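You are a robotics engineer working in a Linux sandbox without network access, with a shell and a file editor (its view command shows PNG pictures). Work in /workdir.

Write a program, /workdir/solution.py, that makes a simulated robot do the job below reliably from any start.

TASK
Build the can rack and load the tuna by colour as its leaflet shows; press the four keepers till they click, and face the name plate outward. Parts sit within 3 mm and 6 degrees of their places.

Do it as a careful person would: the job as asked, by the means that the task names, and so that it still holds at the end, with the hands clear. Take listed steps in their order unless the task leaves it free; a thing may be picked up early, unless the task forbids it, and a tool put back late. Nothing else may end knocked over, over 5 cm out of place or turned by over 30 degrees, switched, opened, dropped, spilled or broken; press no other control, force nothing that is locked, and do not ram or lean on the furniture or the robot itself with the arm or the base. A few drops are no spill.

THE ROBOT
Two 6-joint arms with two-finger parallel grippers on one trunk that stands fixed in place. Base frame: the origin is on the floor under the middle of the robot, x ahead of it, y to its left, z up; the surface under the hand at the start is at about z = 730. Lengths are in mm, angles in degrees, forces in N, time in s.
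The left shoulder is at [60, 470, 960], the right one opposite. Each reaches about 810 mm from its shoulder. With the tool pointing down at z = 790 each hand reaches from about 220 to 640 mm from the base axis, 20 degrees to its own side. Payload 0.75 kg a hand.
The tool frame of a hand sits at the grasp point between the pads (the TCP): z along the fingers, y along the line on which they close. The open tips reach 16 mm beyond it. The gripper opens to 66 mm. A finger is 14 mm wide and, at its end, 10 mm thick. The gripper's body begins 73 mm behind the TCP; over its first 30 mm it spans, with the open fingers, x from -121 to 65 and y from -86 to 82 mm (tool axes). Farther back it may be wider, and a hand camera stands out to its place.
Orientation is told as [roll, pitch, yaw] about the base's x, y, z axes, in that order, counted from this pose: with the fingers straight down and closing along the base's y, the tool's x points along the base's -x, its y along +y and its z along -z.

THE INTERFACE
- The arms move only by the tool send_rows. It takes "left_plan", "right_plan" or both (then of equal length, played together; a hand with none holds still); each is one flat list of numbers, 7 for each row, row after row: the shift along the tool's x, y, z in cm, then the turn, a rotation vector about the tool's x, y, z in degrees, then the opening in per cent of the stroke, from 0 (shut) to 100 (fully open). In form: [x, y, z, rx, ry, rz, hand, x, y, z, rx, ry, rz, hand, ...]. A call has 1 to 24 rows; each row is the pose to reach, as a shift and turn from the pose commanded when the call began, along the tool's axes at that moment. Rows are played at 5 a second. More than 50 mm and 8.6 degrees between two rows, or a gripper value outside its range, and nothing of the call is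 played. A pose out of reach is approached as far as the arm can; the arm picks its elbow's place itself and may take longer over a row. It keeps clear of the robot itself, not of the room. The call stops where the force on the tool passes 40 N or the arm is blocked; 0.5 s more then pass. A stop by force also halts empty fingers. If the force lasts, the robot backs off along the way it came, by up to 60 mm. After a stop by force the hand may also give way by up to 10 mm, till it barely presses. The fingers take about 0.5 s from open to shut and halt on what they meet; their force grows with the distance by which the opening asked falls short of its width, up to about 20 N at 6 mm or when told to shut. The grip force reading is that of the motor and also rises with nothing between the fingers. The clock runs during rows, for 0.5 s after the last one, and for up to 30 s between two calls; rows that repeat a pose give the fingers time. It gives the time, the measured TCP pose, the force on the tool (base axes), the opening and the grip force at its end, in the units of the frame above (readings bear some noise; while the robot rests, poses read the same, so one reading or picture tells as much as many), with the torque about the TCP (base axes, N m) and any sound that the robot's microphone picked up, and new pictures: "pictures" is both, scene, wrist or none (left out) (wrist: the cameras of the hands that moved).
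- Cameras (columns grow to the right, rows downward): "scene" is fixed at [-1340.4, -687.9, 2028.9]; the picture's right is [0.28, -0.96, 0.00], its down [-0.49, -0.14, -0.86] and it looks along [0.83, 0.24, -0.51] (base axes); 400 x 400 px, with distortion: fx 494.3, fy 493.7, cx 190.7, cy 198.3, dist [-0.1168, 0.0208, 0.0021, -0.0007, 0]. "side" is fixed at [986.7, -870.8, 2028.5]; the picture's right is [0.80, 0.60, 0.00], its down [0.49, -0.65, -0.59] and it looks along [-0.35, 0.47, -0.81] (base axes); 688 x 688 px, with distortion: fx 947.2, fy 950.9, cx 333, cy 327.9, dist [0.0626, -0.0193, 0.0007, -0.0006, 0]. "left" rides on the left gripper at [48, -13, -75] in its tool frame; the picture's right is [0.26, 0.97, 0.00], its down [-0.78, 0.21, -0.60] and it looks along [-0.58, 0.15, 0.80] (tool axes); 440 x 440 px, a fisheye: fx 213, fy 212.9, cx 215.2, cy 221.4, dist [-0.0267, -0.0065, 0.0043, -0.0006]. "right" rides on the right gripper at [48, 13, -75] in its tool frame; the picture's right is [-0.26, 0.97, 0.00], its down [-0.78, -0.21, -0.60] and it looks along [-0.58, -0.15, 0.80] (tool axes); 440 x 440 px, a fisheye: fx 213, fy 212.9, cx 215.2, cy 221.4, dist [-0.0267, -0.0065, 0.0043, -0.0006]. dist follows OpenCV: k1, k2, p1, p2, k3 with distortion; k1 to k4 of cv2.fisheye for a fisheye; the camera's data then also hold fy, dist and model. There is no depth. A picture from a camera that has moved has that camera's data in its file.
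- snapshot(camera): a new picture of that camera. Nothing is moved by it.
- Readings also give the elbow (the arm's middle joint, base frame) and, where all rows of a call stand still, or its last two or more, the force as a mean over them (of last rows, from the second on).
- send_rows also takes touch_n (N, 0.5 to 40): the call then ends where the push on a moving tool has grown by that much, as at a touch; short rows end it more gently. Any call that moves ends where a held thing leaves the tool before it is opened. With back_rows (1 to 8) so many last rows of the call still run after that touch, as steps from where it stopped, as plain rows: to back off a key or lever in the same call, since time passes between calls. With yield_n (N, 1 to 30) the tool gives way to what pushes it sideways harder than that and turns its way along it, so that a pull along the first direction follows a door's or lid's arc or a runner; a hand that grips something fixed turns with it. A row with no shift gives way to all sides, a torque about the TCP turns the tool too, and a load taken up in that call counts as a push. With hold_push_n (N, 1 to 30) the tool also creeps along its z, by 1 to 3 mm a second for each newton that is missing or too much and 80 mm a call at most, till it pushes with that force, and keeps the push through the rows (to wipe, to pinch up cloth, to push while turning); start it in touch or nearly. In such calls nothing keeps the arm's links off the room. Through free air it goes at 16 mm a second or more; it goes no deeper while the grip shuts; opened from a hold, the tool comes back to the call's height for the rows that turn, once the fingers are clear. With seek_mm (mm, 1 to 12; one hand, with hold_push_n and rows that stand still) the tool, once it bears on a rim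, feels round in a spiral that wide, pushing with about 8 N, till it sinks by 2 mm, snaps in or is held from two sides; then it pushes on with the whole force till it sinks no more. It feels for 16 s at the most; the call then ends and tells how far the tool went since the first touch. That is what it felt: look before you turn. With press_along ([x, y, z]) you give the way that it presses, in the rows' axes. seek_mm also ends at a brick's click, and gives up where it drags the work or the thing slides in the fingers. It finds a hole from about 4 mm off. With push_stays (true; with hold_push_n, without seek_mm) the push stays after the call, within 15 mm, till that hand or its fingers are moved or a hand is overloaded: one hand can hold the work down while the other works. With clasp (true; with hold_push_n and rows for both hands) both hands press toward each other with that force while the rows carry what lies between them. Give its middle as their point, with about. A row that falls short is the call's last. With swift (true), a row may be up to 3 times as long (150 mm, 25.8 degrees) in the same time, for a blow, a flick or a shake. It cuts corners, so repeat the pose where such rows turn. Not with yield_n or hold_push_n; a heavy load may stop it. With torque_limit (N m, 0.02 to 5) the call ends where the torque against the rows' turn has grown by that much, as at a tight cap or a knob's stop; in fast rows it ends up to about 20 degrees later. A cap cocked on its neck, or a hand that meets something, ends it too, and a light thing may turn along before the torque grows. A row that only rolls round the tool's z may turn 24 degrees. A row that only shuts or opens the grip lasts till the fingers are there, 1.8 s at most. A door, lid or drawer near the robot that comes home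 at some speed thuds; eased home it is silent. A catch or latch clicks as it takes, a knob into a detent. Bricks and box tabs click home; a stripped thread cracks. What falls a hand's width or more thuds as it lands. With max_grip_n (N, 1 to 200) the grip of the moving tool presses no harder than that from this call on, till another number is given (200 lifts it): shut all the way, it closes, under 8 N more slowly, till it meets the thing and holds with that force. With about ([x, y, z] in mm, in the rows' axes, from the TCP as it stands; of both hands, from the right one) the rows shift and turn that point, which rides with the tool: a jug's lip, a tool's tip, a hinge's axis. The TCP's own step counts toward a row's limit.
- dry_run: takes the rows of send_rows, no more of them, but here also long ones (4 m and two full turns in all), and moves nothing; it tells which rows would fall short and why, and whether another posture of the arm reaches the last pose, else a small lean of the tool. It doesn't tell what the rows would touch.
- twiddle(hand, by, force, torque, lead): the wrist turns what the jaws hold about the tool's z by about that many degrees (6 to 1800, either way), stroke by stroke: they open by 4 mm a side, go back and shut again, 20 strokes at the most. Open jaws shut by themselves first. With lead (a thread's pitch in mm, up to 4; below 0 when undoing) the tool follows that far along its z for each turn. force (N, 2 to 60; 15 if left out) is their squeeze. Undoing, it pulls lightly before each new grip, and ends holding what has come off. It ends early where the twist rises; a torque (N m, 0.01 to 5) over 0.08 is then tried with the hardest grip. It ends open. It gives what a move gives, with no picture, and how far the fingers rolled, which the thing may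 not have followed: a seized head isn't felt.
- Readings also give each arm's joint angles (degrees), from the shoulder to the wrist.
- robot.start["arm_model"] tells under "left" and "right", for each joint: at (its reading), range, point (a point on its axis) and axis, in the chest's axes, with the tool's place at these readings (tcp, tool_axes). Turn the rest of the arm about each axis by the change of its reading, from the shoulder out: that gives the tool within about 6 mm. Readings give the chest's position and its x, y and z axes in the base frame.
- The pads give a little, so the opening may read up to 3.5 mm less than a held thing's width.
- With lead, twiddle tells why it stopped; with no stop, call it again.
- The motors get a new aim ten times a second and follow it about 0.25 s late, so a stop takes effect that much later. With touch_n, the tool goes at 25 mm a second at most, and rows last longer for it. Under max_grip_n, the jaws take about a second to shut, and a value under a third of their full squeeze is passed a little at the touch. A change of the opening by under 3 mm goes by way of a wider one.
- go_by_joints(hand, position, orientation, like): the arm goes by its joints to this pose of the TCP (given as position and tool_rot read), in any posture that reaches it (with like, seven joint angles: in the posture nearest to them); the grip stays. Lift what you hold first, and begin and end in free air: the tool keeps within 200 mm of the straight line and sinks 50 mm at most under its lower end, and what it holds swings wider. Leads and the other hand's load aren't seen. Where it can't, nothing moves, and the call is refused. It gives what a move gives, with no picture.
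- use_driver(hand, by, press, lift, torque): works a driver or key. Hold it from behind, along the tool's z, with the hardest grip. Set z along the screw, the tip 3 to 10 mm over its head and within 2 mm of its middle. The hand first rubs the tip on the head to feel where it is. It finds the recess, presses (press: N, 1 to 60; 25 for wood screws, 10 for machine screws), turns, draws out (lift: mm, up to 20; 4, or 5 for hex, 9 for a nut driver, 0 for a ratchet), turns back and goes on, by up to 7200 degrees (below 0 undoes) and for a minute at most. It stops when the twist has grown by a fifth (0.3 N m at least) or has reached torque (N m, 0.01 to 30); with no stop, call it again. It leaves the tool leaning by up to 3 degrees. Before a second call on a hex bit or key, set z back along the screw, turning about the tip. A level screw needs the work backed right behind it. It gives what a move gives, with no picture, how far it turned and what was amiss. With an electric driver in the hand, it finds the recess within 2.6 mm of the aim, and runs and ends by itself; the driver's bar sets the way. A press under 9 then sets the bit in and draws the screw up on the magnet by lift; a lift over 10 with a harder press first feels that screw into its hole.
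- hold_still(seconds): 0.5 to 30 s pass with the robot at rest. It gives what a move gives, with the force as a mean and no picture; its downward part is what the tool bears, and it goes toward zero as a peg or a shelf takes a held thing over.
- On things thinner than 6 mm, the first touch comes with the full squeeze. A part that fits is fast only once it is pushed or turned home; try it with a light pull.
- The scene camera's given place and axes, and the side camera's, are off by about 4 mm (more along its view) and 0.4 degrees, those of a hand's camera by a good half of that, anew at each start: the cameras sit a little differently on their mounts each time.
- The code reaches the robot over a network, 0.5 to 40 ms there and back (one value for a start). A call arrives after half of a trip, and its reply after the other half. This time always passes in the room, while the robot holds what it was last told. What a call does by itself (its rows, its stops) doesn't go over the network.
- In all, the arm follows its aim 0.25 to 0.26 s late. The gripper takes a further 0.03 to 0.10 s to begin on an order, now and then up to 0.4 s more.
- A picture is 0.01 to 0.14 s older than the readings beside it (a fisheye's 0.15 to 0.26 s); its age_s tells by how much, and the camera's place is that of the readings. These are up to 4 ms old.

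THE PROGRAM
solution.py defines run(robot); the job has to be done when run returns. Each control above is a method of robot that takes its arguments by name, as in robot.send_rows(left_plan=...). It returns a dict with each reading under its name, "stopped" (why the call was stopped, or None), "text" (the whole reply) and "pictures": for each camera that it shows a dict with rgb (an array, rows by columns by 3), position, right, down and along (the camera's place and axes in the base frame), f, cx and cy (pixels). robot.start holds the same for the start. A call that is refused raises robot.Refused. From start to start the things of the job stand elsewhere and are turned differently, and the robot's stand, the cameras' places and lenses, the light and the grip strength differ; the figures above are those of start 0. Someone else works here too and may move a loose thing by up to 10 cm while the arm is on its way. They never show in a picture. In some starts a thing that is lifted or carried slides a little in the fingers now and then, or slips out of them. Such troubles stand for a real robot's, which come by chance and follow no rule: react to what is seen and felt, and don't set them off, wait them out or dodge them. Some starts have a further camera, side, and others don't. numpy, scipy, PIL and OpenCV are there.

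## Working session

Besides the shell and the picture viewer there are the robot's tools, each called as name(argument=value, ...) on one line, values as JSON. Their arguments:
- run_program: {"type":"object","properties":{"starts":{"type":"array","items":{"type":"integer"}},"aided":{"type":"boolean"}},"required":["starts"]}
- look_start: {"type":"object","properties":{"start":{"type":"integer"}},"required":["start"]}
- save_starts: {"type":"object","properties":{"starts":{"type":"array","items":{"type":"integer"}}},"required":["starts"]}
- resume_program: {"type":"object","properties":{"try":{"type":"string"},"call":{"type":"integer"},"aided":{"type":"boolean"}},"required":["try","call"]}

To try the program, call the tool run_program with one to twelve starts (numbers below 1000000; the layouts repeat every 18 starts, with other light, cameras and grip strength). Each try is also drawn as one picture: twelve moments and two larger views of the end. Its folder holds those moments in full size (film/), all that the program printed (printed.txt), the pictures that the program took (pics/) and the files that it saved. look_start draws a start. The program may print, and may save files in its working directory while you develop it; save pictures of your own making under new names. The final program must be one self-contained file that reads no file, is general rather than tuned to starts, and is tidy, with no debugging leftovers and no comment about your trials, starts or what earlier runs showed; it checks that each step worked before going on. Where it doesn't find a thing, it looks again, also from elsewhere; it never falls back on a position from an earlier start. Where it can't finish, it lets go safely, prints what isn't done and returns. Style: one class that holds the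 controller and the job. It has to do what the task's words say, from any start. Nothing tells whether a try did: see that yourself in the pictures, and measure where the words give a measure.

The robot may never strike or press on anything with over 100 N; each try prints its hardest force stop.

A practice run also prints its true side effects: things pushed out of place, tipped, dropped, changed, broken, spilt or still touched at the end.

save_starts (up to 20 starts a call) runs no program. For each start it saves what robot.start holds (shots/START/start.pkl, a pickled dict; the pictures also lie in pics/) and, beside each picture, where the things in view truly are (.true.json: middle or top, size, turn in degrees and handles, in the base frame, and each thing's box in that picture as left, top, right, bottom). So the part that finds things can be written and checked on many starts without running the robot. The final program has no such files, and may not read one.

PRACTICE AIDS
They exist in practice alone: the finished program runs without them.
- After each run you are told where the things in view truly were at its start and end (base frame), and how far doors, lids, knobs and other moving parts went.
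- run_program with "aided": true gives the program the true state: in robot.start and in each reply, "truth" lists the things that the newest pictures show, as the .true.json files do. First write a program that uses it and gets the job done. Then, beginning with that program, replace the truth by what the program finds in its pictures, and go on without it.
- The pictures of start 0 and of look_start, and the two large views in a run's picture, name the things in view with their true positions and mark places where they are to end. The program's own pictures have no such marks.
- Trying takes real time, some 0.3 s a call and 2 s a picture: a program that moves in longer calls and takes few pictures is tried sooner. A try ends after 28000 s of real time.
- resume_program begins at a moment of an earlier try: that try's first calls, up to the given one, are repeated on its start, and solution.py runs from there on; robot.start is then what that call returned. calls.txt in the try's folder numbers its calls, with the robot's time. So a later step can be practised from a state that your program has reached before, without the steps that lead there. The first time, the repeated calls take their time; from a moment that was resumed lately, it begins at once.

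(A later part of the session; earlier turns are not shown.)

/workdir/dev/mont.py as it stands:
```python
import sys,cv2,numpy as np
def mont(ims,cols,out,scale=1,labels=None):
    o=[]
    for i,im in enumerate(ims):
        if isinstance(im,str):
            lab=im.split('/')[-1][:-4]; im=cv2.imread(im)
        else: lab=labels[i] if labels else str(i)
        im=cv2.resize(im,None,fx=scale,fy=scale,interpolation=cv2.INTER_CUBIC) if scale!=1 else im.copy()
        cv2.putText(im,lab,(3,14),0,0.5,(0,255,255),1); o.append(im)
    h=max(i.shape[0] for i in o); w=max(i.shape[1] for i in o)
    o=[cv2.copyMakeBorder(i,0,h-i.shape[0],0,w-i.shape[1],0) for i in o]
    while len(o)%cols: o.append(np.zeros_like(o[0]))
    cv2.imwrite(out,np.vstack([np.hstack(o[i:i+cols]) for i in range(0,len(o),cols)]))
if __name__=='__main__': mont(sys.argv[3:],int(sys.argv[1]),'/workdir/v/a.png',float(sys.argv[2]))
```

```bash
cd /workdir; cat dev/t.py dev/state.py dev/cand.py dev/p2.py dev/m2.py dev/world.py; ls dev runs
```

```text
# ---- dev tail
import pickle, time, traceback, os
ONLY = None
STATE = None
DROP = {}
CAP = 800
#CONFIG
T0 = time.time()
class Tap:
    def __init__(s, robot):
        s.r, s.start, s.Refused, s.rec, s.t, s.truth, s.pics = robot, robot.start, robot.Refused, [], 0, {}, 0
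    def __getattr__(s, name):
        def call(**k):
            if len(s.rec) > CAP: raise RuntimeError('cap')
            reply = getattr(s.r, name)(**k)
            s.rec.append((name, k, {a: ({c: {e: f for e, f in d.items() if e != 'rgb'} for c, d in b.items()} if a == 'pictures' and b else b) for a, b in reply.items()}))
            s.t = reply.get('time', s.t); s.last = reply if 'time' in reply else getattr(s, 'last', None)
            if name == 'snapshot': s.pics += 1; s.truth = reply.get('truth') or []
            extra = [l for l in reply.get('text', '').split('\n') if any(w in l.lower() for w in ('sound', 'click', 'thud', 'heard', 'short', 'reach'))]
            if reply.get('stopped') or extra: log('!! %s %s %s' % (name, reply.get('stopped'), extra))
            return reply
        return call
LOG = Record(f=None, depth=0, job=None, hook=None)
def log(text):
    r = LOG.job.robot
    LOG.f.write('%3d p%-3d %4.0fs %s%s\n' % (len(r.rec), r.pics, r.t, ' ' * LOG.depth, text)); LOG.f.flush()
def v(a, n=1): return '(' + ' '.join('%.*f' % (n, x) for x in np.ravel(a)) + ')'
def tag(x):
    if isinstance(x, Record):
        if hasattr(x, 'grasp'): return '%s[%s]%s c%.1f play%s' % (x.arm.name[0].upper(), v(apply(x.grasp.tool, PAD), 0), v(x.grasp.tool[:3, 2]), x.cost, getattr(x, 'play', ''))
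        if hasattr(x, 'kind'): return '%s%d' % (x.kind.name, x.slot.start // 6)
        if hasattr(x, 'shoulder'): return x.name[0].upper()
        if hasattr(x, 'number'): return '#%d%s' % (x.number, x.name)
        if hasattr(x, 'rgb'): return 'view'
        return getattr(x, 'name', 'rec')
    if isinstance(x, list): return '[' + ', '.join(map(tag, x[:4])) + ']' if x and not isinstance(x[0], (np.ndarray, tuple)) else '[%d]' % len(x)
    if isinstance(x, np.ndarray): return v(x[:3, 3] if x.shape == (4, 4) else x, 0)
    if isinstance(x, float): return '%.1f' % x
    return '' if callable(x) else str(x)
WORDS = {'side': 'stepped side', 'rod': 'collared rod', 'can': 'tuna', 'plate': 'name plate', 'plinth': 'plinth'}
def state(job, part):
    at = job.where(part); out = 'share %.2f' % part.share
    if part.parent in job.arms: out += ' held ' + v(gap(inv(part.local), part.grip0)) if hasattr(part, 'grip0') else ''
    place = getattr(job, 'current', None)
    if place is not None and job.plinth:
        rel = inv(job.goal(place)) @ at
        if np.linalg.norm(rel[:3, 3]) < 60: out += ' vs place ' + ''.join(map(v, misfit(part.kind, rel)))
    truth = job.robot.truth or []; mid = apply(at, part.shape.middle)
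    same = [t for t in truth if WORDS.get(part.kind.name, '?') in t['name'] and 'centre' in t]; pl = [t for t in truth if 'plinth' in t['name']]
    if same:
        t = min(same, key=lambda t: np.linalg.norm(mid - t['centre'])); err = mid - t['centre']
        if pl: err = err - (apply(job.where(job.plinth), (0, 0, -10)) - pl[0]['centre'])
        out += ' err%s %s tilt %s' % ('P' if pl else '', v(err), t.get('tilt'))
    return out
def wrap_method(name, after=None, before=False):
    f = getattr(Job, name)
    def g(self, *a, **k):
        if before: log('%s %s' % (name, ' '.join(map(tag, a)))); LOG.depth += 1
        t0 = time.process_time(); out = f(self, *a, **k)
        if before: LOG.depth -= 1
        text = after(self, out, *a) if after else ''
        if text is not None: log('%s%s -> %s %s%s' % (name, '' if before else ' ' + ' '.join(map(tag, a[:2])), tag(out), text, ' [%.0fs cpu]' % (time.process_time() - t0) if time.process_time() - t0 > 8 else ''))
        if LOG.hook: LOG.hook(self, name, out, a)
        return out
    setattr(Job, name, g)
def after_grab(job, out, part, step):
    if out: part.grip0 = inv(part.local)
    return 'width %.1f' % step.arm.width
def force(job, arm): return 'F' + v(job.robot.last[arm.name + '_wrist_force'], 0)
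_fill = Job.fill
def fill(job, place):
    if ONLY is not None and place.number not in ONLY: return True
    job.current = place
    if not place.part:
        pickle.dump(({k: x for k, x in vars(job).items() if k != 'robot'}, len(job.robot.rec)), open('state%02d.pkl' % place.number, 'wb'))
    return _fill(job, place)
Job.fill = fill
for n in ('fill', 'put', 'hand_over', 'pick', 'inspect', 'look_over', 'press', 'set_down', 'review', 'find_plinth', 'finish'):
    if hasattr(Job, n): wrap_method(n, lambda *a: None, True)
wrap_method('grab', after_grab)
wrap_method('plan'); wrap_method('lose'); wrap_method('forget')
wrap_method('discover', lambda j, o, *a: ' '.join('%s%s%.2f' % (p.colour or '', v(j.where(p)[:3, 3], 0), p.share) for p in o) if o else None)
wrap_method('check', lambda j, o, arm, part, *a: state(j, part) + ''.join(' MISS' + tag(m) for m in a if m.misses))
wrap_method('seat', lambda j, o, arm, tools, *a: 'left ' + v(apply(j.where(arm), PAD) - apply(tools[-1], PAD)) + force(j, arm) + ' push %.0f' % a[0])
wrap_method('judge', lambda j, o, arm, part, place: 'OK' if place.part else 'REJECTED')
for n in ('travel', 'glide'): wrap_method(n, lambda j, o, *a: None if o else '')
wrap_method('synchronise', lambda j, o, arm: None if arm.in_step else 'NOT IN STEP')
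OBS, VIEWS, CUR = [], {}, Record(part=None)
_fit, _match, _picture = fit_shape, Job.match, Job.picture
def fit_shape(view, shape, at, cov, others=()):
    f = _fit(view, shape, at, cov, others)
    if CUR.part: OBS.append(Record(pic=LOG.job.robot.pics, call=len(LOG.job.robot.rec), tag=tag(CUR.part), shape=shape, at=at, cov=cov, others=[(s, a.astype(np.float32)) for s, a in others], fit=Record(**vars(f))))
    return f
def match(s, view, part):
    CUR.part = part; o = _match(s, view, part); CUR.part = None; return o
def picture(s, arm):
    v = _picture(s, arm)
    VIEWS[s.robot.pics] = Record(focal=v.focal, centre=v.centre, dist=v.dist, free=np.packbits(v.free), balance=arm.balance, camera=s.camera(arm), name=arm.name, parts=[(tag(p), p.shape, s.where(p)) for p in s.parts],
        job=pickle.dumps(Record(arms=[Record(q=a.q, local=a.local, offsets=a.offsets, mount=a.mount, width=a.width) for a in s.arms])))
    return v
Job.match, Job.picture = match, picture
_put = Job.put
def put(s, part, place, step):
    by = DROP.pop(place.number, None)
    if by is not None:
        arm = part.parent; s.travel(arm, shifted(s.where(arm), np.array(by, float))); log('TEST DROP'); s.set_grip(arm, OPEN); s.set_grip(arm, 0)
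        return False
    return _put(s, part, place, step)
Job.put = put
def run(robot):
    LOG.f = open('log.txt', 'w'); tap = Tap(robot)
    if STATE:
        job = Job.__new__(Job); vars(job).update(pickle.load(open(STATE, 'rb'))[0]); job.robot = tap
    else: job = Job(tap)
    LOG.job = job
    try:
        if STATE: job.survey = lambda: True
        job.work(); job.finish()
    except Exception:
        log(traceback.format_exc())
    finally:
        pickle.dump((robot.start, tap.rec), open('rec.pkl', 'wb')); pickle.dump((OBS, VIEWS), open('obs.pkl', 'wb'))
        if job.plinth: pickle.dump([(tag(p), p.colour, p.place and p.place.number, job.where(p)) for p in job.parts], open('end.pkl', 'wb'))
    print('done', sum(p.part is not None for p in job.places), len(tap.rec), 'cpu %.0f wall %.0f' % (time.process_time(), time.time() - T0))
exec(open('/workdir/dev/tools.py').read()); exec(open('/workdir/dev/cand.py').read())
def getstate(run,n,fresh=True):
    run=glob.glob('/workdir/runs/'+run+'*')[0]; job=Job.__new__(Job); vars(job).update(pickle.load(open(run+'/state%02d.pkl'%n,'rb'))[0]); job.robot=None
    if fresh:
        job.kinds={k.name:k for k in (plinth_kind(),side_kind(),rod_kind(),can_kind(),keeper_kind(),plate_kind())}
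        for p in job.parts: p.kind=job.kinds.get(p.kind.name,p.kind)
    return job
def name(p): return '%s%d'%(p.kind.name,p.slot.start//6)
def step(s): return '%s%s%s c%.1f p%s sk%.0f'%(s.arm.name[0].upper(),apply(s.grasp.tool,PAD).round().astype(int),s.grasp.tool[:3,2].round(1),s.cost,getattr(s,'play',''),np.linalg.norm(turn_vector(inv(s.symmetry@s.grasp.tool)@s.tool)) if hasattr(s,'symmetry') else 0)
def getview(run,job,n):
    run=glob.glob('/workdir/runs/'+run+'*')[0]
    if run not in _OBS: _OBS[run]=pickle.load(open(run+'/obs.pkl','rb'))
    d=_OBS[run][1][n]; files=sorted(f for f in glob.glob(run+'/p/*.png') if not os.path.basename(f).startswith('000'))
    for a,b in zip(job.arms,pickle.loads(d.job).arms): vars(a).update(vars(b))
    rgb=cv2.imread(files[n-1])[...,::-1].astype(np.float32)*d.balance
    return Record(rgb=rgb.astype(np.float32),focal=d.focal,centre=d.centre,dist=d.dist,free=np.unpackbits(d.free)[:440*440].reshape(440,440)>0,kept={},arm=job.arms[d.name=='right'])
_OBS={}
def explain(job,view,kn,way='standing',top=6,rests=None,doubt=None):
    kind=job.kinds[kn]; camera=job.camera(view.arm); screens=job.screens(view.arm,None); tumbled=way=='tumbled'; doubt=doubt or ((10,7) if tumbled else kind.doubt)
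    root=np.kron(np.eye(2),camera[:3,:3].T)*np.r_[4,4,doubt[0],doubt[1],doubt[1],150/kind.shape.radius]
    if kind.shape.look=='dark': view=masked(view,[(job.mat.kind.rim,inv(camera)@job.where(job.mat))])
    unknown=masked(view,[(p.shape,inv(camera)@job.where(p)) for p in job.parts if p.kind.grasps and not p.lost]); out=[]
    floor=functools.partial(job.floor,anywhere=way!='standing')
    for r,rest in enumerate(kind.rests):
        if (way=='standing' and r) or (tumbled and kind.stand and not r): continue
        for rough,twin in itertools.product(sweep(unknown,kind.shape,rest,camera,floor,2*kind.count+8,tumbled),kind.twins):
            rough=rough@twin; at=inv(camera)@rough; stand=[(kind.stand,at)] if kind.stand and r==0 else []
            f=fit_shape(view,kind.shape,at,root@root.T,screens+stand)
            if f.seen: out.append((f.merit,f,r,rough,job.taken(kind,rough),in_view(view,kind.shape,at,screens),label_colour(view,kind,f.at,screens+stand) if kind.colours else ''))
    out.sort(key=lambda o:-o[0]); P=inv(job.where(job.plinth))
    for m,f,r,rough,tk,iv,col in out[:top]: print('  rest',r,(P@camera@f.at)[:3,3].round(),'yaw %.0f merit %.2f seen %.0f paint %.2f weakest %.2f'%(yaw_of(rough),m,f.seen,f.paint,f.weakest),'taken' if tk else '','' if f.whole else 'part','view %.2f'%iv,col)
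    return out
exec(open('/workdir/dev/world.py').read())
for n in map(int,sys.argv[1:]):
    job=world(n); out=[]; t0=time.time()
    for place in leaflet():
        t=time.time(); c=[p for p in job.parts if p.kind.name==place.name and p.parent is None and place.colour in (None,p.colour)]
        pl=job.plan(c,place)
        if pl: p=pl[0].part; out.append('%s:%s%.0f'%(place.name[:2],''.join(s.arm.name[0] for s in pl[:-1]).upper(),sum(s.cost for s in pl))+''.join('/%.0f'%k if k>1 else '' for k in [np.linalg.norm(turn_vector(inv(s.symmetry@s.grasp.tool)@s.tool)) for s in (pl[0],pl[-1])]))
        else: p=c[0]; out.append('%s:NONE(%d,%d)'%(place.name[:2],sum(len(job.stations(a,p,job.where(p),p.kind.grasps,16)) for a in job.arms),sum(len(job.stations(a,p,job.where(job.plinth)@place.local,p.kind.grasps,p.kind.skew)) for a in job.arms)))
        if time.time()-t>3: out[-1]+='[%.0fs]'%(time.time()-t)
        job.leave_stand(p); job.believe(p,job.plinth,job.where(job.plinth)@place.local,1,1)
    print(n,'%.0fs'%(time.time()-t0),*out,flush=True)
# dry test of the skills on the kinematic mock with perfect sight
exec(open('/workdir/dev/world.py').read()); exec(open('/workdir/dev/t.py').read()); os.chdir('/tmp'); CAP=9999
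job=world(int(sys.argv[1])); m=job.robot; job.robot=Tap(m); LOG.f=open('/tmp/log%s.txt'%sys.argv[1],'w'); LOG.job=job
Job.observe=lambda s,v,p,k=0: True
Job.inspect=lambda s,p: vars(p).update(inspected=True,lost=False)
g=Job.grab
def grab(s,part,step):
    m.width_of=lambda n,w: max(w,step.grasp.width-1.0); return g(s,part,step)
Job.grab=grab
ju=Job.judge
def judge(s,arm,part,place):
    s.believe(part,s.plinth,s.goal(place),1,1); ju(s,arm,part,place)
    if 'pop' in sys.argv and place.number==9: s.listen({'text':'heard: pop'})
Job.judge=judge
se=Job.seat
def seat(s,*a): s.clicks+=s.current.name=='keeper'; return se(s,*a)
Job.seat=seat
if 'down' in sys.argv:
    pu=Job.put
    Job.put=lambda s,part,place,step: part.failures>=2 and pu(s,part,place,step)
for p in job.places: print(p.name[:2],int(job.fill(p)),end=' ',flush=True)
if all(p.part for p in job.places): job.review()
job.finish()
print(m.calls,m.pics,m.t,time.process_time())
exec(open('/workdir/dev/tools.py').read()); exec(open('/workdir/dev/mock.py').read())
COL={(-162,-189):'green',(-162,-251):'blue',(-162,-313):'red',(-162,-375):'green',(-52,-189):'yellow',(-52,-251):'red',(-52,-313):'blue',(-52,-375):'yellow'}
def world(n):
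    m=Mock(n); job=Job(m); T=m.start['truth']; p=[t for t in T if t['name']=='bamboo plinth'][0]; c=np.array(p['centre'])
    job.plinth=job.add_part(job.kinds['plinth'],pose((c[0],c[1],762),yaw=p['yaw']+90),1,1)
    if n==3: c=c+(-20,14,0)
    job.mat=job.add_part(mat_kind(),pose((c[0]-42,c[1]-3,742)),1,1); job.fixtures.append(Record(shape=surroundings(),parent=job.mat,local=np.eye(4)))
    def add(name,x,y,yaw=0,rest=0,z=742,col=None):
        K=job.kinds[name]; q=job.add_part(K,pose((c[0]+x,c[1]+y,z),yaw=yaw)@K.rests[rest],1,1); q.colour=col
        if K.stand: job.fixtures.append(Record(shape=K.stand,parent=q,local=np.eye(4)))
    for x in (28,80): add('side',x,282,-90)
    for x in (-178,-138,-98,-58): add('rod',x,282)
    add('plate',-161,0,col='blue')
    for (x,y),col in COL.items(): add('can',x,y,col=col)
    r=np.random.default_rng(n)
    for k,(x,y,z) in enumerate(((25,-240,742),(-80,-460,730),(-205,-100,742),(110,-440,730))): add('keeper',x,y,r.uniform(0,360),(0,0,0,n%3)[k],z)
    return job
dev:
b1.py
b2.py
base.py
build.py
calib.py
cam.py
cand.py
e7.py
e8.py
e9.py
ed.py
ex.py
f1.py
f2.py
f3.py
f4.py
g1.py
h1.py
h2.py
hid2.pkl
hidden.pkl
jv.py
k1.py
k2.py
ke.py
kin.py
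lag.py
lag2.py
lag3.py
lg.py
lib.py
m1.py
m2.py
mock.py
mont.py
mounts.pkl
ob.py
p1.py
p2.py
parts0.py
poses.pkl
poses2.pkl
rec.py
rect.py
s1.py
s2.py
s3.py
s4.py
s5.py
s6.py
s7.py
st.py
state.py
t.py
t1.py
t2.py
t3.py
t4.py
tools.py
vis0.py
vo.py
world.py

runs:
002_start5
003_start5
004_start5
005_start1
005_start9
006_start1
006_start10
006_start15
007_start0
007_start1
007_start10
007_start7
008_start5
009_start0
009_start1
009_start10
009_start14
009_start3
009_start9
010_start0
010_start1
010_start10
010_start9
011_start1
011_start5
012_start0
012_start10
012_start12
012_start5
012_start7
012_start9
013_start5
014_start108
014_start109
014_start110
014_start112
014_start114
014_start116
014_start120
014_start124
```

```bash
cd /workdir; cat dev/lg.py; head -60 runs/014_start109/log.txt | cut -c1-220
```

```text
import sys,glob,re
run=glob.glob('/workdir/runs/'+sys.argv[1]+'*')[0]; L=open(run+'/log.txt').read().splitlines()
def short(l):
    l=re.sub(r'^ *(\d+) p(\d+) +\d+s +',r'\1/\2 ',l); l=l.replace('-> True share ','').replace('-> None ','').replace('keeper','ke').replace(' vs place ',' @').replace('play','p').replace('-0.0','0').replace('0.0 ','0 ').replace('discover view','disc')
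    l=re.sub(r'^(\S+ plan) \[.*?\] \S+',r'\1',l); l=re.sub(r'\[\((\S+ \S+ \S+)\)\]\(\S+ \S+ \S+\)',r'(\1)',l)
    if '-h' not in sys.argv: l=re.sub(r' held \(.*?\)','',l)
    return re.sub(' +',' ',l).strip()[:150]
if len(sys.argv)>3 and sys.argv[2][0]!='-':
    for l in L:
        m=re.match(r' *(\d+) p',l)
        if (m and int(sys.argv[2])<=int(m[1])<=int(sys.argv[3])): print(short(l))
else:
    out=[]; cur=None
    for l in L:
        m=re.match(r' *(\d+) p\d+ +\d+s +(\S+) ?(\S*)',l)
        if not m:
            if 'Error' in l: out.append(' '+l[:80])
            continue
        n,w,a=m.groups()
        if w=='fill': out.append(' %s:%s '%(n,a[1:].replace('keeper','ke')[:4]))
        elif w in('pick','hand_over','inspect','look_over','set_down'): out.append({'pick':'P','hand_over':'H','inspect':'I','look_over':'o','set_down':'D'}[w])
        elif w=='put': out.append('T')
        elif w=='seat': out.append('s')
        elif w=='!!': out.append('*' if 'snap' in l else '!')
        elif w=='lose': out.append('LOSE')
        elif w=='judge' and 'REJ' in l: out.append('X')
        elif '-> False' in l: out.append({'check':'c','grab':'g','travel':'t','glide':'l'}.get(w,'?'))
        elif w=='plan' and '-> None' in l: out.append('N')
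        if 'MISS' in l: out.append('m')
    print(run[-7:],''.join(out))
  0 p0      0s find_plinth (530, -30)
  5 p1     11s look_over (-110, 0) 35 0 [rod, side, plate, can] standing
  7 p2     17s  discover view plate -> [plate6] blue(326 -3 746)0.59
  7 p2     17s look_over (-60, -280) 10 0 [rod, side, can, keeper] standing
  9 p3     33s  discover view can -> [can11, can12] green(329 -374 779)0.90 green(327 -188 779)0.86
  9 p3     33s  discover view can -> [can7, can8, can9, can10] red(437 -249 779)1.00 yellow(436 -187 779)0.99 blue(327 -250 779)0.98 red(327 -312 779)0.97 green(329 -374 779)0.90 green(327 -188 779)0.86
  9 p3     33s  discover view keeper -> [keeper13, keeper14, keeper15] (306 -459 741)0.78 (405 -442 742)0.72 (532 -336 753)0.67
  9 p3     33s look_over (-120, -430) 15 0 [rod, side, can, keeper] standing
 11 p4     51s  discover view can -> [can16] yellow(439 -373 779)0.91
 11 p4     51s look_over (100, -420) 15 0 [rod, side, can, keeper] standing
 13 p5     60s  discover view can -> [can17] blue(437 -311 778)0.92
 13 p5     60s look_over (100, -210) 15 0 [rod, side, keeper] standing
 15 p6     70s  discover view keeper -> [keeper18] (595 -425 740)0.72
 15 p6     70s look_over (100, 270) 15 0 [rod, side, keeper] standing
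 17 p7     77s  discover view rod -> [rod19] (425 281 759)0.80
 17 p7     77s  discover view side -> [side20] (511 281 746)0.81
 17 p7     77s look_over (-80, 280) 10 0 [rod, side, keeper] standing
 19 p8     89s  discover view rod -> [rod21, rod22] (307 280 759)0.75 (346 280 759)0.68
 19 p8     89s look_over (-100, 0) 25 -40 [rod, side, keeper] standing
 21 p9    101s look_over (100, 0) 25 -40 [rod, side, keeper] standing
 23 p10   114s look_over (-100, -240) 25 -40 [rod, side, keeper] standing
 25 p11   124s look_over (100, -240) 25 -40 [rod, side, keeper] standing
 27 p12   130s look_over (-100, -460) 25 -40 [rod, side, keeper] standing
 29 p13   138s  discover view keeper -> [keeper23] (311 -409 739)0.67
 29 p13   138s look_over (100, -460) 25 -40 [rod, side, keeper] standing
 31 p14   145s look_over (-100, 240) 25 -40 [rod, side, keeper] standing
 33 p15   152s  discover view rod -> [rod24] (386 279 760)0.65
 33 p15   152s look_over (100, 240) 25 -40 [side, keeper] standing
 35 p16   161s  discover view side -> [side25] (565 281 746)0.62
 35 p16   161s fill #0side
 35 p16   161s  plan [side20, side25] #0side -> [L[(39 0 70)](-0.3 0.0 -1.0) c2.8 play22.0, R[(14 0 42)](0.7 0.0 -0.7) c5.3 play16, R[(14 0 42)](0.7 0.0 -0.7) c1.2 play22.0] 
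 35 p16   161s  pick L[(39 0 70)](-0.3 0.0 -1.0) c2.8 play22.0
 37 p17   171s   check L side20 -> True share 0.86 errP (-2.2 0.1 0.8) tilt 0
 39 p18   172s   check L side20 -> True share 0.59 errP (-2.5 0.0 0.6) tilt 0
 40 p18   174s   grab side20 L[(39 0 70)](-0.3 0.0 -1.0) c2.8 play22.0 -> True width 11.9
 42 p19   176s   check L side20 -> True share 0.80 held (-0.1 0.1 -0.6 0.1 0.1 -0.2) errP (-2.0 -0.2 0.4) tilt 0
 42 p19   176s  plan [side20] #0side -> [L[(38 0 68)](-0.3 0.0 -1.0) c0.0 play, R[(14 0 42)](0.7 0.0 -0.7) c5.3 play16, R[(14 0 42)](0.7 0.0 -0.7) c1.2 play22.0] 
 42 p19   176s  hand_over side20 R[(14 0 42)](0.7 0.0 -0.7) c5.3 play16
 45 p20   186s   check L side20 -> True share 0.69 held (-0.1 0.1 -0.6 0.1 0.1 -0.1) errP (-1.2 -0.7 -1.2) tilt 81
 49 p21   202s   check R side20 -> True share 0.86 held (-0.1 0.2 -0.5 0.1 0.1 -0.1) errP (0.5 -0.9 -0.3) tilt 81
 51 p22   204s   check R side20 -> True share 0.84 held (-0.1 0.2 -0.4 0.1 0.0 -0.2) errP (0.4 -0.9 -1.0) tilt 81
 52 p22   205s   grab side20 R[(14 0 42)](0.7 0.0 -0.7) c5.3 play16 -> True width 11.7
 57 p23   217s   check R side20 -> True share 0.81 held (-0.0 0.0 0.3 -0.1 0.0 -0.1) errP (0.7 -0.5 -0.7) tilt 81
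 57 p23   217s  plan [side20] #0side -> [R[(13 0 43)](0.7 -0.0 -0.7) c0.0 play, R[(13 0 43)](0.7 -0.0 -0.7) c-1.0 play22.0] 
 57 p23   217s  put side20 #0side R[(13 0 43)](0.7 -0.0 -0.7) c-1.0 play22.0
 59 p24   222s   check R side20 -> True share 0.56 held (-0.1 0.0 0.3 0.0 0.2 -0.1) vs place (-0.7 1.0 34.5)(0.1 -0.1 0.2) errP (1.4 -0.0 0.0) tilt 0
 61 p25   224s   check R side20 -> True share 0.58 held (-0.1 0.0 0.4 0.0 0.2 -0.2) vs place (-3.2 0.3 20.0)(-0.1 2.7 0.3) errP (1.0 -0.6 0.5) tilt 3
 62 p25   230s   seat R [5] -> True left (0.4 -0.2 0.1)F(0 -1 5) push 4
 63 p26   230s   check R side20 -> True share 0.55 held (-0.0 0.0 0.3 0.1 0.1 -0.1) vs place (0.2 -0.0 0.1)(0.0 -0.0 -0.1) errP (0.3 0.0 0.6) tilt 0
 67 p27   234s  check R side20 -> True share 0.78 vs place (0.4 0.4 0.0)(0.0 -0.1 -0.1) errP (0.4 0.4 0.6) tilt 0
 67 p27   234s  judge R side20 -> None OK
 67 p27   234s fill #1side
 67 p27   234s  plan [side25] #1side -> [L[(14 0 42)](0.0 0.0 -1.0) c1.9 play22.0, L[(14 0 42)](0.0 0.0 -1.0) c0.7 play22.0] 
 67 p27   234s  pick L[(14 0 42)](0.0 0.0 -1.0) c1.9 play22.0
 69 p28   240s   check L side25 -> True share 0.86 errP (-2.5 0.3 0.6) tilt 0
 71 p29   242s   check L side25 -> True share 0.72 errP (-2.4 0.2 0.7) tilt 0
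 74 p29   246s   grab side25 L[(14 0 42)](0.0 0.0 -1.0) c1.9 play22.0 -> True width 11.9
 76 p30   247s   check L side25 -> True share 0.82 held (0.2 0.0 -0.5 -0.1 0.0 -0.1) errP (-2.2 0.5 0.8) tilt 0
 76 p30   247s  plan [side25] #1side -> [L[(15 -0 40)](0.0 -0.0 -1.0) c0.0 play, L[(15 -0 40)](0.0 -0.0 -1.0) c-1.2 play22.0] 
 76 p30   247s  put side25 #1side L[(15 -0 40)](0.0 -0.0 -1.0) c-1.2 play22.0
```

```bash
cd /workdir; cat dev/vo.py; cat dev/tools.py; cat dev/mock.py
```

```text
# python dev/vo.py RUN pic[:tag] ... : draws the recorded fits (expected magenta, fitted red) into v/a.png
exec(open('/workdir/dev/tools.py').read())
def getobs(name):
    run=glob.glob('/workdir/runs/'+name+'*')[0]; OBS,V=pickle.load(open(run+'/obs.pkl','rb'))
    files=sorted(f for f in glob.glob(run+'/p/*.png') if not os.path.basename(f).startswith('000'))
    def view(n):
        d=V[n]; rgb=cv2.imread(files[n-1])[...,::-1].astype(np.float32)*d.balance
        return Record(rgb=rgb.astype(np.float32),focal=d.focal,centre=d.centre,dist=d.dist,free=np.unpackbits(d.free)[:440*440].reshape(440,440)>0,kept={},camera=d.camera,parts=d.parts)
    return OBS,view
if __name__=='__main__' and sys.argv[0].endswith('vo.py'):
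    OBS,view=getobs(sys.argv[1]); ims=[]; sc=float(os.environ.get('S',1.5))
    for a in sys.argv[2:]:
        n,_,t=a.partition(':'); v=view(int(n)); v.rgb=v.rgb.clip(0,255); os_=[o for o in OBS if o.pic==int(n) and o.tag.startswith(t)]
        for o in os_: print(n,o.tag,'share %.2f seen %.0f merit %.2f'%(o.fit.share,o.fit.seen,o.fit.merit),gap(o.fit.at,o.at).round(1),'sig',np.sqrt(np.diag(o.cov)).round(1))
        im=draw(v,[(os_[0].shape,os_[-1].fit.at),(os_[0].shape,os_[0].at)][:int(os.environ.get('K',2))] if os_ and t else [],sc,others=os_[0].others if os_ else (),mask=False)
        cv2.putText(im,a,(5,18),0,.6,(255,255,255),2); ims.append(im)
    w=int(os.environ.get('W',2)); w=min(w,len(ims)); ims+=[ims[0]*0]*(-len(ims)%w)
    cv2.imwrite('/workdir/v/a.png',np.vstack([np.hstack(ims[k:k+w]) for k in range(0,len(ims),w)]))
import json,glob,pickle,time,os,sys
open('/tmp/all.py','w').write(''.join(open(_f).read() for _f in sorted(glob.glob('/workdir/src/*.py')))); exec(compile(open('/tmp/all.py').read(),'/tmp/all.py','exec'))
np.set_printoptions(linewidth=220,suppress=True,precision=2)
sys.path.insert(0,'/workdir/dev')
from mont import mont
def loadpic(path):
    d=json.load(open(path+'.json')); d['rgb']=cv2.imread(path+'.png')[...,::-1]; return d
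def readpose(p): return pose(p['position'],Rotation.from_matrix(np.array([p[k] for k in ('right','down','along')]).T).as_matrix())
def draw(v,items,scale=2,crop=None,others=(),gamma=.8,mask=True):
    im=cv2.resize((255*(v.rgb[...,::-1]/255)**gamma).astype(np.uint8),None,fx=scale,fy=scale,interpolation=cv2.INTER_CUBIC)
    if mask:
        c,_=cv2.findContours(cv2.resize(v.free.astype(np.uint8),None,fx=scale,fy=scale),cv2.RETR_LIST,cv2.CHAIN_APPROX_NONE); cv2.drawContours(im,c,-1,(255,128,0),1)
    for k,(shape,at) in enumerate(items):
        rows=visible(v,shape,at,others)
        if not len(rows): continue
        for p,s in zip(project(v,apply(at,rows[:,0])),rows[:,2].any(axis=1)):
            cv2.circle(im,tuple((((p+.5)*scale-.5)*16).round().astype(int)),14,[(0,0,255),(255,0,255),(0,255,0),(0,128,255)][k%4] if s else (255,255,0),-1,cv2.LINE_AA,4)
    if crop: im=im[int(crop[0]*scale):int(crop[1]*scale),int(crop[2]*scale):int(crop[3]*scale)]
    return im
def mount(side):
    k=-1 if side=='left' else 1
    al=unit([-.5792,-.1543*k,.8004]); ri=unit([-.2575*k,.9663,0]); 
    return pose((48,13*k,-75),Rotation.from_matrix(np.array([ri,np.cross(al,ri),al]).T).as_matrix())
def calib(v,m,side,width=66):
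    at=inv(m); S=spread(np.eye(4),(1.8,1.8,3.2),.2,at[:3,3]); f=fit_shape(v,finger_outline(width,1 if side=='left' else -1),at,S@S.T); return f
class Mock:
    class Refused(Exception): pass
    def __init__(s,n):
        s.start=pickle.load(open(f'/workdir/shots/{n}/start.pkl','rb')); s.start['truth']=json.load(open(f'/workdir/shots/{n}/pics/000_scene.true.json'))['things']
        s.arms={k:new_arm(s.start,k) for k in ('left','right')}; s.t=0; s.calls=0; s.pics=0; s.rng=np.random.default_rng(n); s.width_of=lambda name,w: w
        for k,a in s.arms.items(): a.cmd=tool_pose(s.start,k); a.q=angles(a,a.cmd); a.w=66; a.asked=66
    def to(s,a,T,j):
        a.cmd=T; c=angles(a,T); assert c[2]>3,('reach',c); sag,play=lag(a,c); c=c+sag+j; a.q=np.clip(a.q,c-play,c+play)
    def reply(s):
        r={'stopped':None,'time':s.t,'text':''}; s.calls+=1
        for k,a in s.arms.items():
            T=chain(a,a.q)[0]; r[k+'_position']=T[:3,3].round(1); r[k+'_tool_rot']=Rotation.from_matrix(T[:3,:3]@DOWN).as_euler('xyz',degrees=True).round(1); r[k+'_width']=a.w; r[k+'_wrist_force']=[0,0,0]; r[k+'_ft_torque']=[0,0,0]; r[k+'_joint angles']=[0]*7
        return r
    def send_rows(s,**k):
        for n,a in s.arms.items():
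            if n+'_plan' in k:
                rows=np.reshape(k[n+'_plan'],(-1,7)); assert 1<=len(rows)<=24; c0=a.cmd; j=s.rng.uniform(-1,1,6)*[.05,.05,.05,.3,.3,.3]
                for r in rows:
                    T=c0@pose(r[:3]*10,turn(r[3:6])); g=gap(T,a.cmd); assert np.linalg.norm(g[:3])<50 and np.linalg.norm(g[3:])<8.6 and 0<=r[6]<=100,('row',g); s.to(a,T,j)
                    if abs(r[6]*.66-a.asked)>1e-6: a.asked=r[6]*.66; a.w=s.width_of(n,a.asked)
        s.t+=.5+.2*len(rows); return s.reply()
    def go_by_joints(s,hand,position,orientation,like=None):
        s.to(s.arms[hand],pose(position,Rotation.from_euler('xyz',orientation,degrees=True).as_matrix()@DOWN),0); s.t+=1; return s.reply()
    def snapshot(s,camera): s.pics+=1; return {'pictures':s.start['pictures'],'text':''}
```

```bash
cd /workdir; python dev/lg.py 014_start109 76 400 | head -60; python dev/lg.py 014_start109
```

```text
76/30 check L side25 0.82 errP (-2.2 0.5 0.8) tilt 0
76/30 plan -> [L(15 -0 40) c0 p, L(15 -0 40) c-1.2 p22.0]
76/30 put side25 #1side L(15 -0 40) c-1.2 p22.0
80/31 check L side25 0.83 @(0.4 1.0 34.6)(0.2 -0.1 0.0) errP (-1.6 -0.1 0.0) tilt 0 MISSplinth4
81/31 find_plinth (487 -1)
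91/36 plan -> [L(15 0 40) c0 p, L(15 0 40) c-1.3 p22.0]
91/36 put side25 #1side L(15 0 40) c-1.3 p22.0
94/37 check L side25 0.74 @(0 -1.7 34.7)(-0.2 -0.3 -0.1) errP (-1.2 -1.5 0.2) tilt 1 MISSplinth4
95/37 find_plinth (488 -0)
105/42 set_down side25
107/42 seat L [1] -> True left (4.0 -1.7 13.7)F(-5 3 16) push 1
110/42 inspect side25
113/43 forget side25
115/44 forget side25
117/45 forget side25
119/46 forget side25
121/47 forget side25
121/47 forget side25
121/47 look_over (-110, 0) 35 0 [side] lying
123/48 disc side -> [side26] (268 111 736)0.64
123/48 plan
123/48 inspect side26
126/49 forget side26
128/50 forget side26
128/50 forget side26
128/50 look_over (-60, -280) 10 0 [side] lying
130/51 look_over (-120, -430) 15 0 [side] lying
132/52 look_over (100, -420) 15 0 [side] lying
134/53 look_over (100, -210) 15 0 [side] lying
136/54 look_over (100, 270) 15 0 [side] lying
138/55 look_over (-80, 280) 10 0 [side] lying
140/56 look_over (-110, 0) 35 0 [side] tumbled
142/57 forget side27
142/57 look_over (-60, -280) 10 0 [side] tumbled
144/58 disc side -> [side28] (300 -299 867)0.74
144/58 plan -> [R(39 0 70) c3.5 p22.0, L(14 0 42) c4.2 p16, L(14 0 42) c0.8 p22.0]
144/58 pick R(39 0 70) c3.5 p22.0
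148/59 check R side28 -> False share 0.74 errP (-234.6 -184.1 78.3) tilt 0
149/59 grab side28 R(39 0 70) c3.5 p22.0 -> False width 33.5
149/59 inspect side28
151/60 forget side28
153/61 forget side28
155/62 forget side28
157/63 forget side28
159/64 forget side28
159/64 forget side28
159/64 look_over (-120, -430) 15 0 [side] tumbled
161/65 look_over (100, -420) 15 0 [side] tumbled
163/66 look_over (100, -210) 15 0 [side] tumbled
165/67 look_over (100, 270) 15 0 [side] tumbled
167/68 look_over (-80, 280) 10 0 [side] tumbled
169/69 look_over (-100, 0) 25 -40 [side] lying
171/70 disc side -> [side29] (269 94 736)0.82
171/70 plan
171/70 inspect side29
173/71 forget side29
175/72 forget side29
175/72 forget side29
175/72 look_over (100, 0) 25 -40 [side] lying
177/73 look_over (-100, -240) 25 -40 [side] lying
tart109 ooooooooooooooo 35:0sid PHTs 67:1sid PTmTmDsIoNIooooooooPcgIooooooNIooooooooooooooooooooNINIooNIooNIooooooooPcgINIooooooooPcgININIooPcgINIoPcgIooooPcgIoooPcgIPcgI
```

```bash
cd /workdir; S=1.3 W=3 python dev/vo.py 014_start109 31:plinth 37:plinth 32 42:side 43 44
```

```text
31 plinth4 share 0.35 seen 211 merit 0.35 [-0.8 -0.3 -0.4  0.  -0.  -0. ] sig [1.  1.  1.  0.3 0.3 0.3]
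37 plinth4 share 0.35 seen 255 merit 0.35 [-1.1 -0.7  0.1  0.   0.1 -0.1] sig [1.4 1.4 1.2 0.3 0.3 0.3]
43 plinth4 share 0.85 seen 277 merit 0.85 [-1.  -0.7  0.3  0.1 -0.1  0.2] sig [1.6 1.6 1.4 0.3 0.3 0.3]
43 mat5 share 0.72 seen 394 merit 0.72 [ 0.5  0.   0.3 -0.   0.1  0.1] sig [0.8 0.9 1.  0.2 0.2 0.2]
43 plate6 share 0.00 seen 0 merit 0.00 [0. 0. 0. 0. 0. 0.] sig [0.8 1.1 1.8 1.  0.7 0.5]
43 can7 share 0.00 seen 0 merit 0.00 [0. 0. 0. 0. 0. 0.] sig [1.  0.9 1.4 1.  1.4 0.9]
43 can8 share 0.00 seen 0 merit 0.00 [0. 0. 0. 0. 0. 0.] sig [1.  1.  1.4 1.  1.4 0.9]
43 can9 share 0.00 seen 0 merit 0.00 [0. 0. 0. 0. 0. 0.] sig [1.1 1.  1.6 0.9 1.4 1. ]
43 can10 share 0.00 seen 0 merit 0.00 [0. 0. 0. 0. 0. 0.] sig [1.1 1.  1.6 0.8 1.4 0.9]
43 can11 share 0.00 seen 0 merit 0.00 [0. 0. 0. 0. 0. 0.] sig [1.3 1.1 1.8 1.2 1.4 1. ]
43 can12 share 0.00 seen 0 merit 0.00 [0. 0. 0. 0. 0. 0.] sig [1.1 1.1 1.5 1.  1.4 1. ]
43 keeper13 share 0.00 seen 0 merit 0.00 [0. 0. 0. 0. 0. 0.] sig [1.5 1.2 2.1 2.4 2.3 2.1]
43 keeper14 share 0.00 seen 0 merit 0.00 [0. 0. 0. 0. 0. 0.] sig [1.3 1.  2.  1.1 1.4 1.1]
43 keeper15 share 0.00 seen 0 merit 0.00 [0. 0. 0. 0. 0. 0.] sig [1.  0.9 1.6 1.4 1.  1. ]
43 can16 share 0.00 seen 0 merit 0.00 [0. 0. 0. 0. 0. 0.] sig [1.2 1.  1.7 1.  1.4 0.9]
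43 can17 share 0.00 seen 0 merit 0.00 [0. 0. 0. 0. 0. 0.] sig [1.2 1.1 1.6 1.3 1.4 1.2]
43 keeper18 share 0.00 seen 0 merit 0.00 [0. 0. 0. 0. 0. 0.] sig [1.2 1.1 2.2 2.1 1.7 1.6]
43 rod19 share 0.57 seen 83 merit 0.57 [ 0.  -0.1 -0.  -0.  -0.   0. ] sig [0.7 0.8 0.8 0.6 1.3 0.7]
43 side20 share 0.76 seen 105 merit 0.76 [ 0.2  0.2 -0.2  0.  -0.1 -0.1] sig [0.8 0.8 1.3 0.5 0.5 0.4]
43 rod21 share 0.00 seen 0 merit 0.00 [0. 0. 0. 0. 0. 0.] sig [0.8 1.  1.  0.9 1.3 0.8]
43 rod22 share 0.00 seen 0 merit 0.00 [0. 0. 0. 0. 0. 0.] sig [0.7 0.9 1.  0.8 1.3 0.7]
43 keeper23 share 0.00 seen 0 merit 0.00 [0. 0. 0. 0. 0. 0.] sig [2.8 2.1 4.1 3.9 5.3 3.6]
43 rod24 share 0.56 seen 55 merit 0.56 [-0.   0.1  0.1  0.1  0.   0. ] sig [0.7 0.7 0.9 0.7 1.3 0.7]
44 plinth4 share 0.78 seen 291 merit 0.78 [-1.   0.6 -0.4 -0.  -0.1  0. ] sig [1.4 1.4 1.2 0.3 0.3 0.3]
44 mat5 share 0.96 seen 500 merit 0.95 [ 0.8  0.3 -0.   0.   0.   0.1] sig [0.7 0.8 1.  0.2 0.2 0.2]
44 plate6 share 0.00 seen 0 merit 0.00 [0. 0. 0. 0. 0. 0.] sig [0.6 1.  1.7 1.  0.8 0.4]
44 can7 share 0.71 seen 32 merit 0.71 [-0.1 -0.1  0.2 -0.  -0.   0. ] sig [0.9 0.8 1.3 1.  1.4 0.8]
44 can8 share 0.73 seen 36 merit 0.73 [-0.1 -0.2  0.4 -0.   0.  -0. ] sig [0.8 0.9 1.3 1.1 1.4 0.8]
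44 can9 share 0.00 seen 0 merit 0.00 [0. 0. 0. 0. 0. 0.] sig [0.9 0.9 1.4 1.  1.4 0.9]
44 can10 share 0.00 seen 0 merit 0.00 [0. 0. 0. 0. 0. 0.] sig [0.9 0.9 1.5 0.9 1.4 0.9]
44 can11 share 0.00 seen 3 merit 0.00 [0. 0. 0. 0. 0. 0.] sig [1.1 1.  1.7 1.2 1.4 0.9]
44 can12 share 0.00 seen 0 merit 0.00 [0. 0. 0. 0. 0. 0.] sig [0.9 1.  1.4 1.1 1.4 0.9]
44 keeper13 share 0.00 seen 0 merit 0.00 [0. 0. 0. 0. 0. 0.] sig [1.2 1.  2.  2.9 2.4 1.3]
44 keeper14 share 0.25 seen 3 merit 0.25 [-0. -0.  0. -0.  0. -0.] sig [1.1 0.9 1.9 1.3 1.4 0.9]
44 keeper15 share 0.30 seen 40 merit 0.30 [-0.  -0.   0.1  0.  -0.  -0. ] sig [1.  0.8 1.5 1.6 1.  0.7]
44 can16 share 0.00 seen 0 merit 0.00 [0. 0. 0. 0. 0. 0.] sig [1.  0.9 1.6 1.  1.4 0.8]
44 can17 share 0.00 seen 0 merit 0.00 [0. 0. 0. 0. 0. 0.] sig [1.  1.1 1.5 1.3 1.4 1.1]
44 keeper18 share 0.00 seen 0 merit 0.00 [0. 0. 0. 0. 0. 0.] sig [1.2 1.  2.1 2.3 1.7 1.2]
44 rod19 share 0.67 seen 96 merit 0.66 [-0.2  0.1 -0.2  0.   0.  -0. ] sig [0.6 0.6 0.8 0.6 1.3 0.7]
44 side20 share 0.78 seen 163 merit 0.78 [-0.   0.1 -0.1 -0.  -0.  -0. ] sig [0.7 0.7 1.1 0.5 0.4 0.4]
44 rod21 share 0.45 seen 52 merit 0.45 [-0.   0.1 -0.   0.   0.  -0. ] sig [0.6 0.9 1.1 1.  1.4 0.7]
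44 rod22 share 0.56 seen 62 merit 0.56 [ 0.1 -0.1  0.1  0.   0.  -0. ] sig [0.6 0.8 1.1 0.8 1.4 0.7]
44 keeper23 share 0.00 seen 0 merit 0.00 [0. 0. 0. 0. 0. 0.] sig [2.7 1.9 4.1 4.5 5.2 2.9]
44 rod24 share 0.69 seen 92 merit 0.69 [-0.   0.  -0.1 -0.  -0.  -0. ] sig [0.6 0.7 0.9 0.7 1.3 0.7]
```

View /workdir/v/a.png

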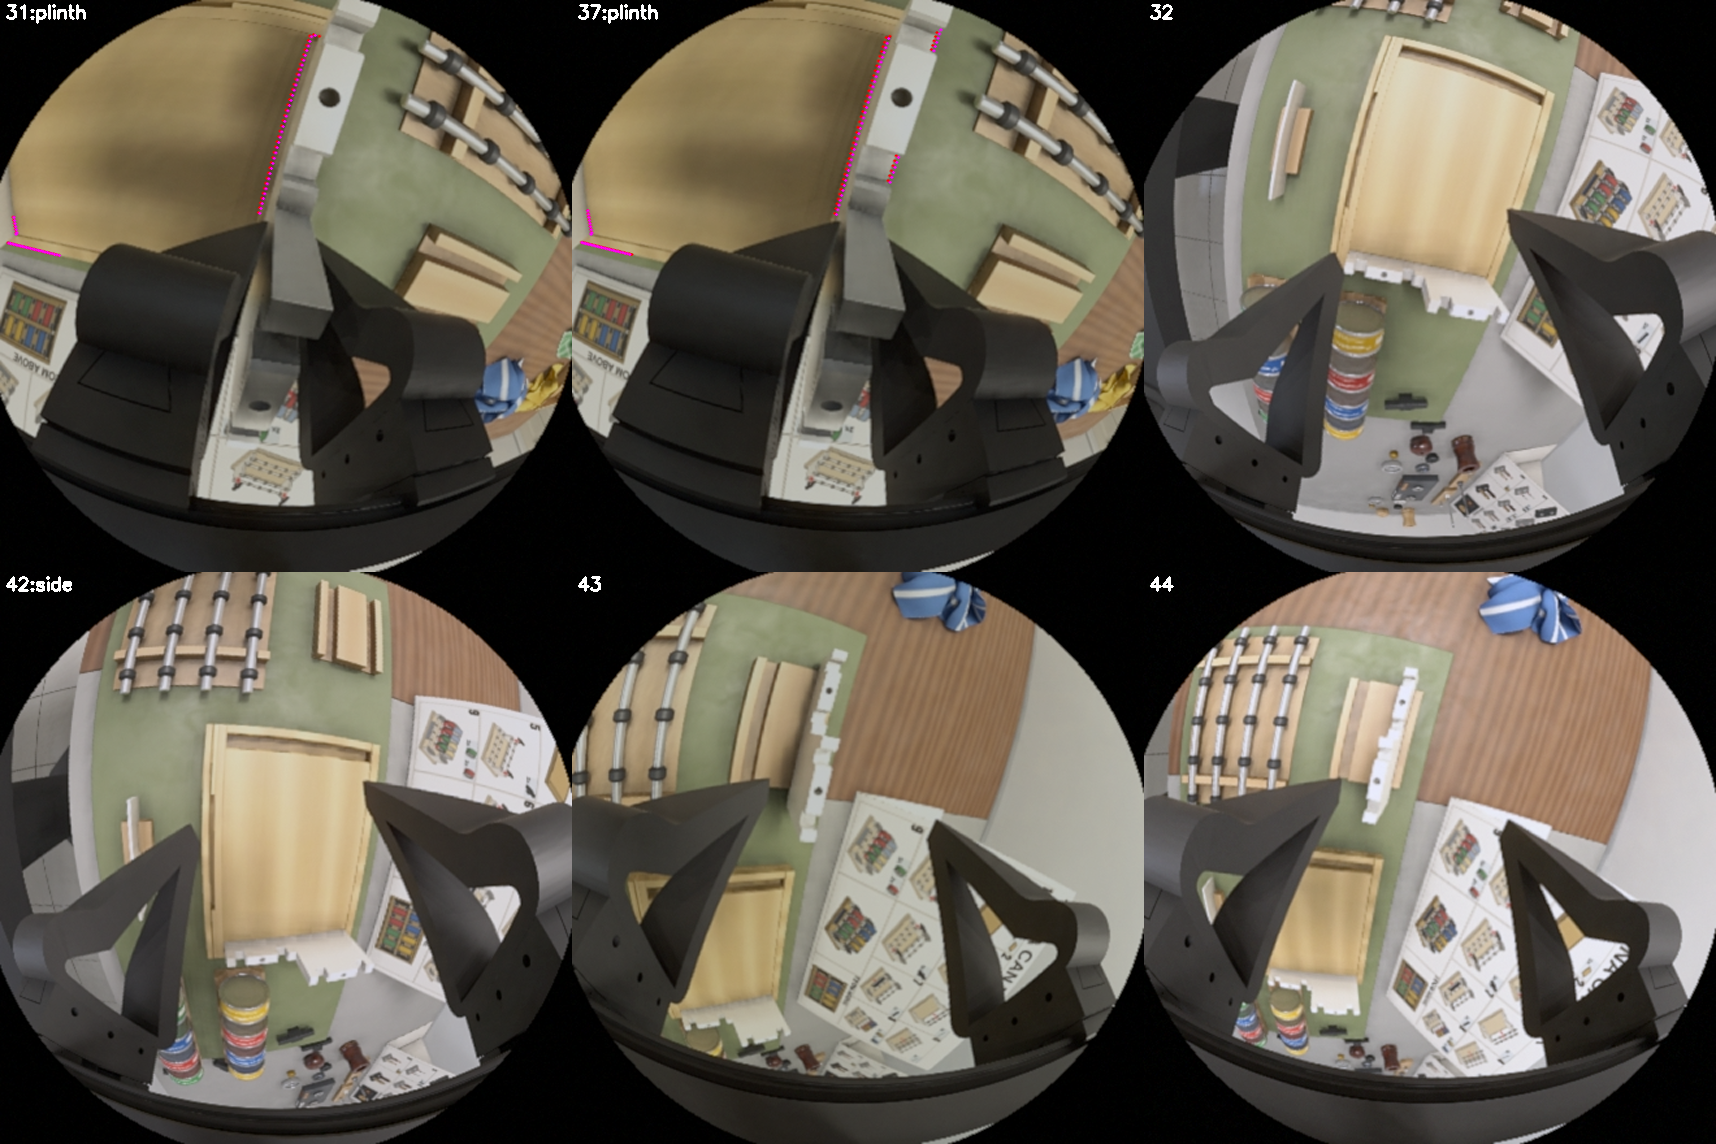

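```bash
cd /workdir; for r in 108 110 112 114 116 120 124; do python dev/lg.py 014_start$r | cut -c1-520; done
```

```text
tart108 ooooooo 19:0sid PHTs 58:1sid PTs 78:2rod PHTs 112:3rod PHTs 148:4rod PHTmms 184:5rod PTsms 209:6ke IPHTssssTsmsmsmsDsIPHHcTmsmssmmmsTsmsssDsIPHHTssmssTsmsssDsIPHTssmssTsmsmsmsDsIPHTssmsmsTssmsmsDsIPHDs
tart110 ooooooo 19:0sid PHTs 54:1sid PTs 75:2rod PTs 95:3rod PTs 113:4rod PTs 133:5rod PTsmsmmsm 159:6ke IPTm*s 185:7ke IIPT*s 208:8ke PT*s 233:9ke IPT*s 255:10pl PTs 274:11ca PTs 293:12ca PTs 313:13ca PTs 333:14ca PTs 354:15ca PTs 374:16ca PTs 394:17ca PTs 416:18ca PTsm
tart112 ooooooo 19:0sid PHTs 58:1sid PTs 77:2rod PHTs 113:3rod PTs 136:4rod PTs 159:5rod PLOSElIPTs 191:6ke IPHTsss*sm 232:7ke IPTmmsmmsmmmsmmmmsmTmmsmmsmmmsmmsmDsIPcgIPHHTm*s 359:8ke IPHTmsmm*s 401:9ke NINININIININININININIINININININIooooooooooooIoooooooNIoooooooooooIoooooooooooooooooooIooooooooooooooooooNIoIooooIoo
tart114 ooooooo 19:0sid PHTs 53:1sid PTs 72:2rod PTs 92:3rod PTs 111:4rod PTs 130:5rod PTs 151:6ke IPHT*s 186:7ke IPTm*s 212:8ke IPHTsm*mmms 254:9ke IPT*s 277:10pl PTs 296:11ca PTms 315:12ca PgIPHgHgDsIPHTs 398:13ca PTs 419:14ca PTs 440:15ca PTmTmsm 479:16ca PgIPTsm 508:17ca PTs 530:18ca PTs
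tart116 ooooooo 19:0sid PHTs 56:1sid PTms 75:2rod PTs 97:3rod PTss 121:4rod PTs 138:5rod PTss 166:6ke IPTmllTmss*s 195:7ke IPTs*s 220:8ke IIPHTm*s 262:9ke IPlgINIPcgIPcgIPcgIPHHT*s 341:10pl PTmms 360:11ca PTsm 377:12ca PTs 397:13ca PTs 420:14ca PTss 443:15ca PTs 460:16ca PTs 480:17ca PTsm 499:18ca PTs
tart120 ooooooooooooooooo 40:0sid PHTs 77:1sid PTsc 97:2rod PHTss 139:3rod PTs 159:4rod PTs 182:5rod PTs 203:6ke IIPHTm*sm 240:7ke PTs*s 260:8ke IPlgIPlgIPlgIPHTmDsIPTmmm*sm!ssss*s 386:9ke NININIoooooooooooooIIooooooNININININININIININININININININININIoNIIooooooooooINIINIooooooooooooooooooooooooIsss
tart124 ooooooo 19:0sid PH!Ts 52:1sid PcgININIooNIooooooPcgIoPcgIooooooooNIooooNIooooPcgINIooPcgIooooooooooNINIoooooooooPcgIoPcgIoooooooNIoooooooooooPcgIooPcgIooooPcgIooo
```

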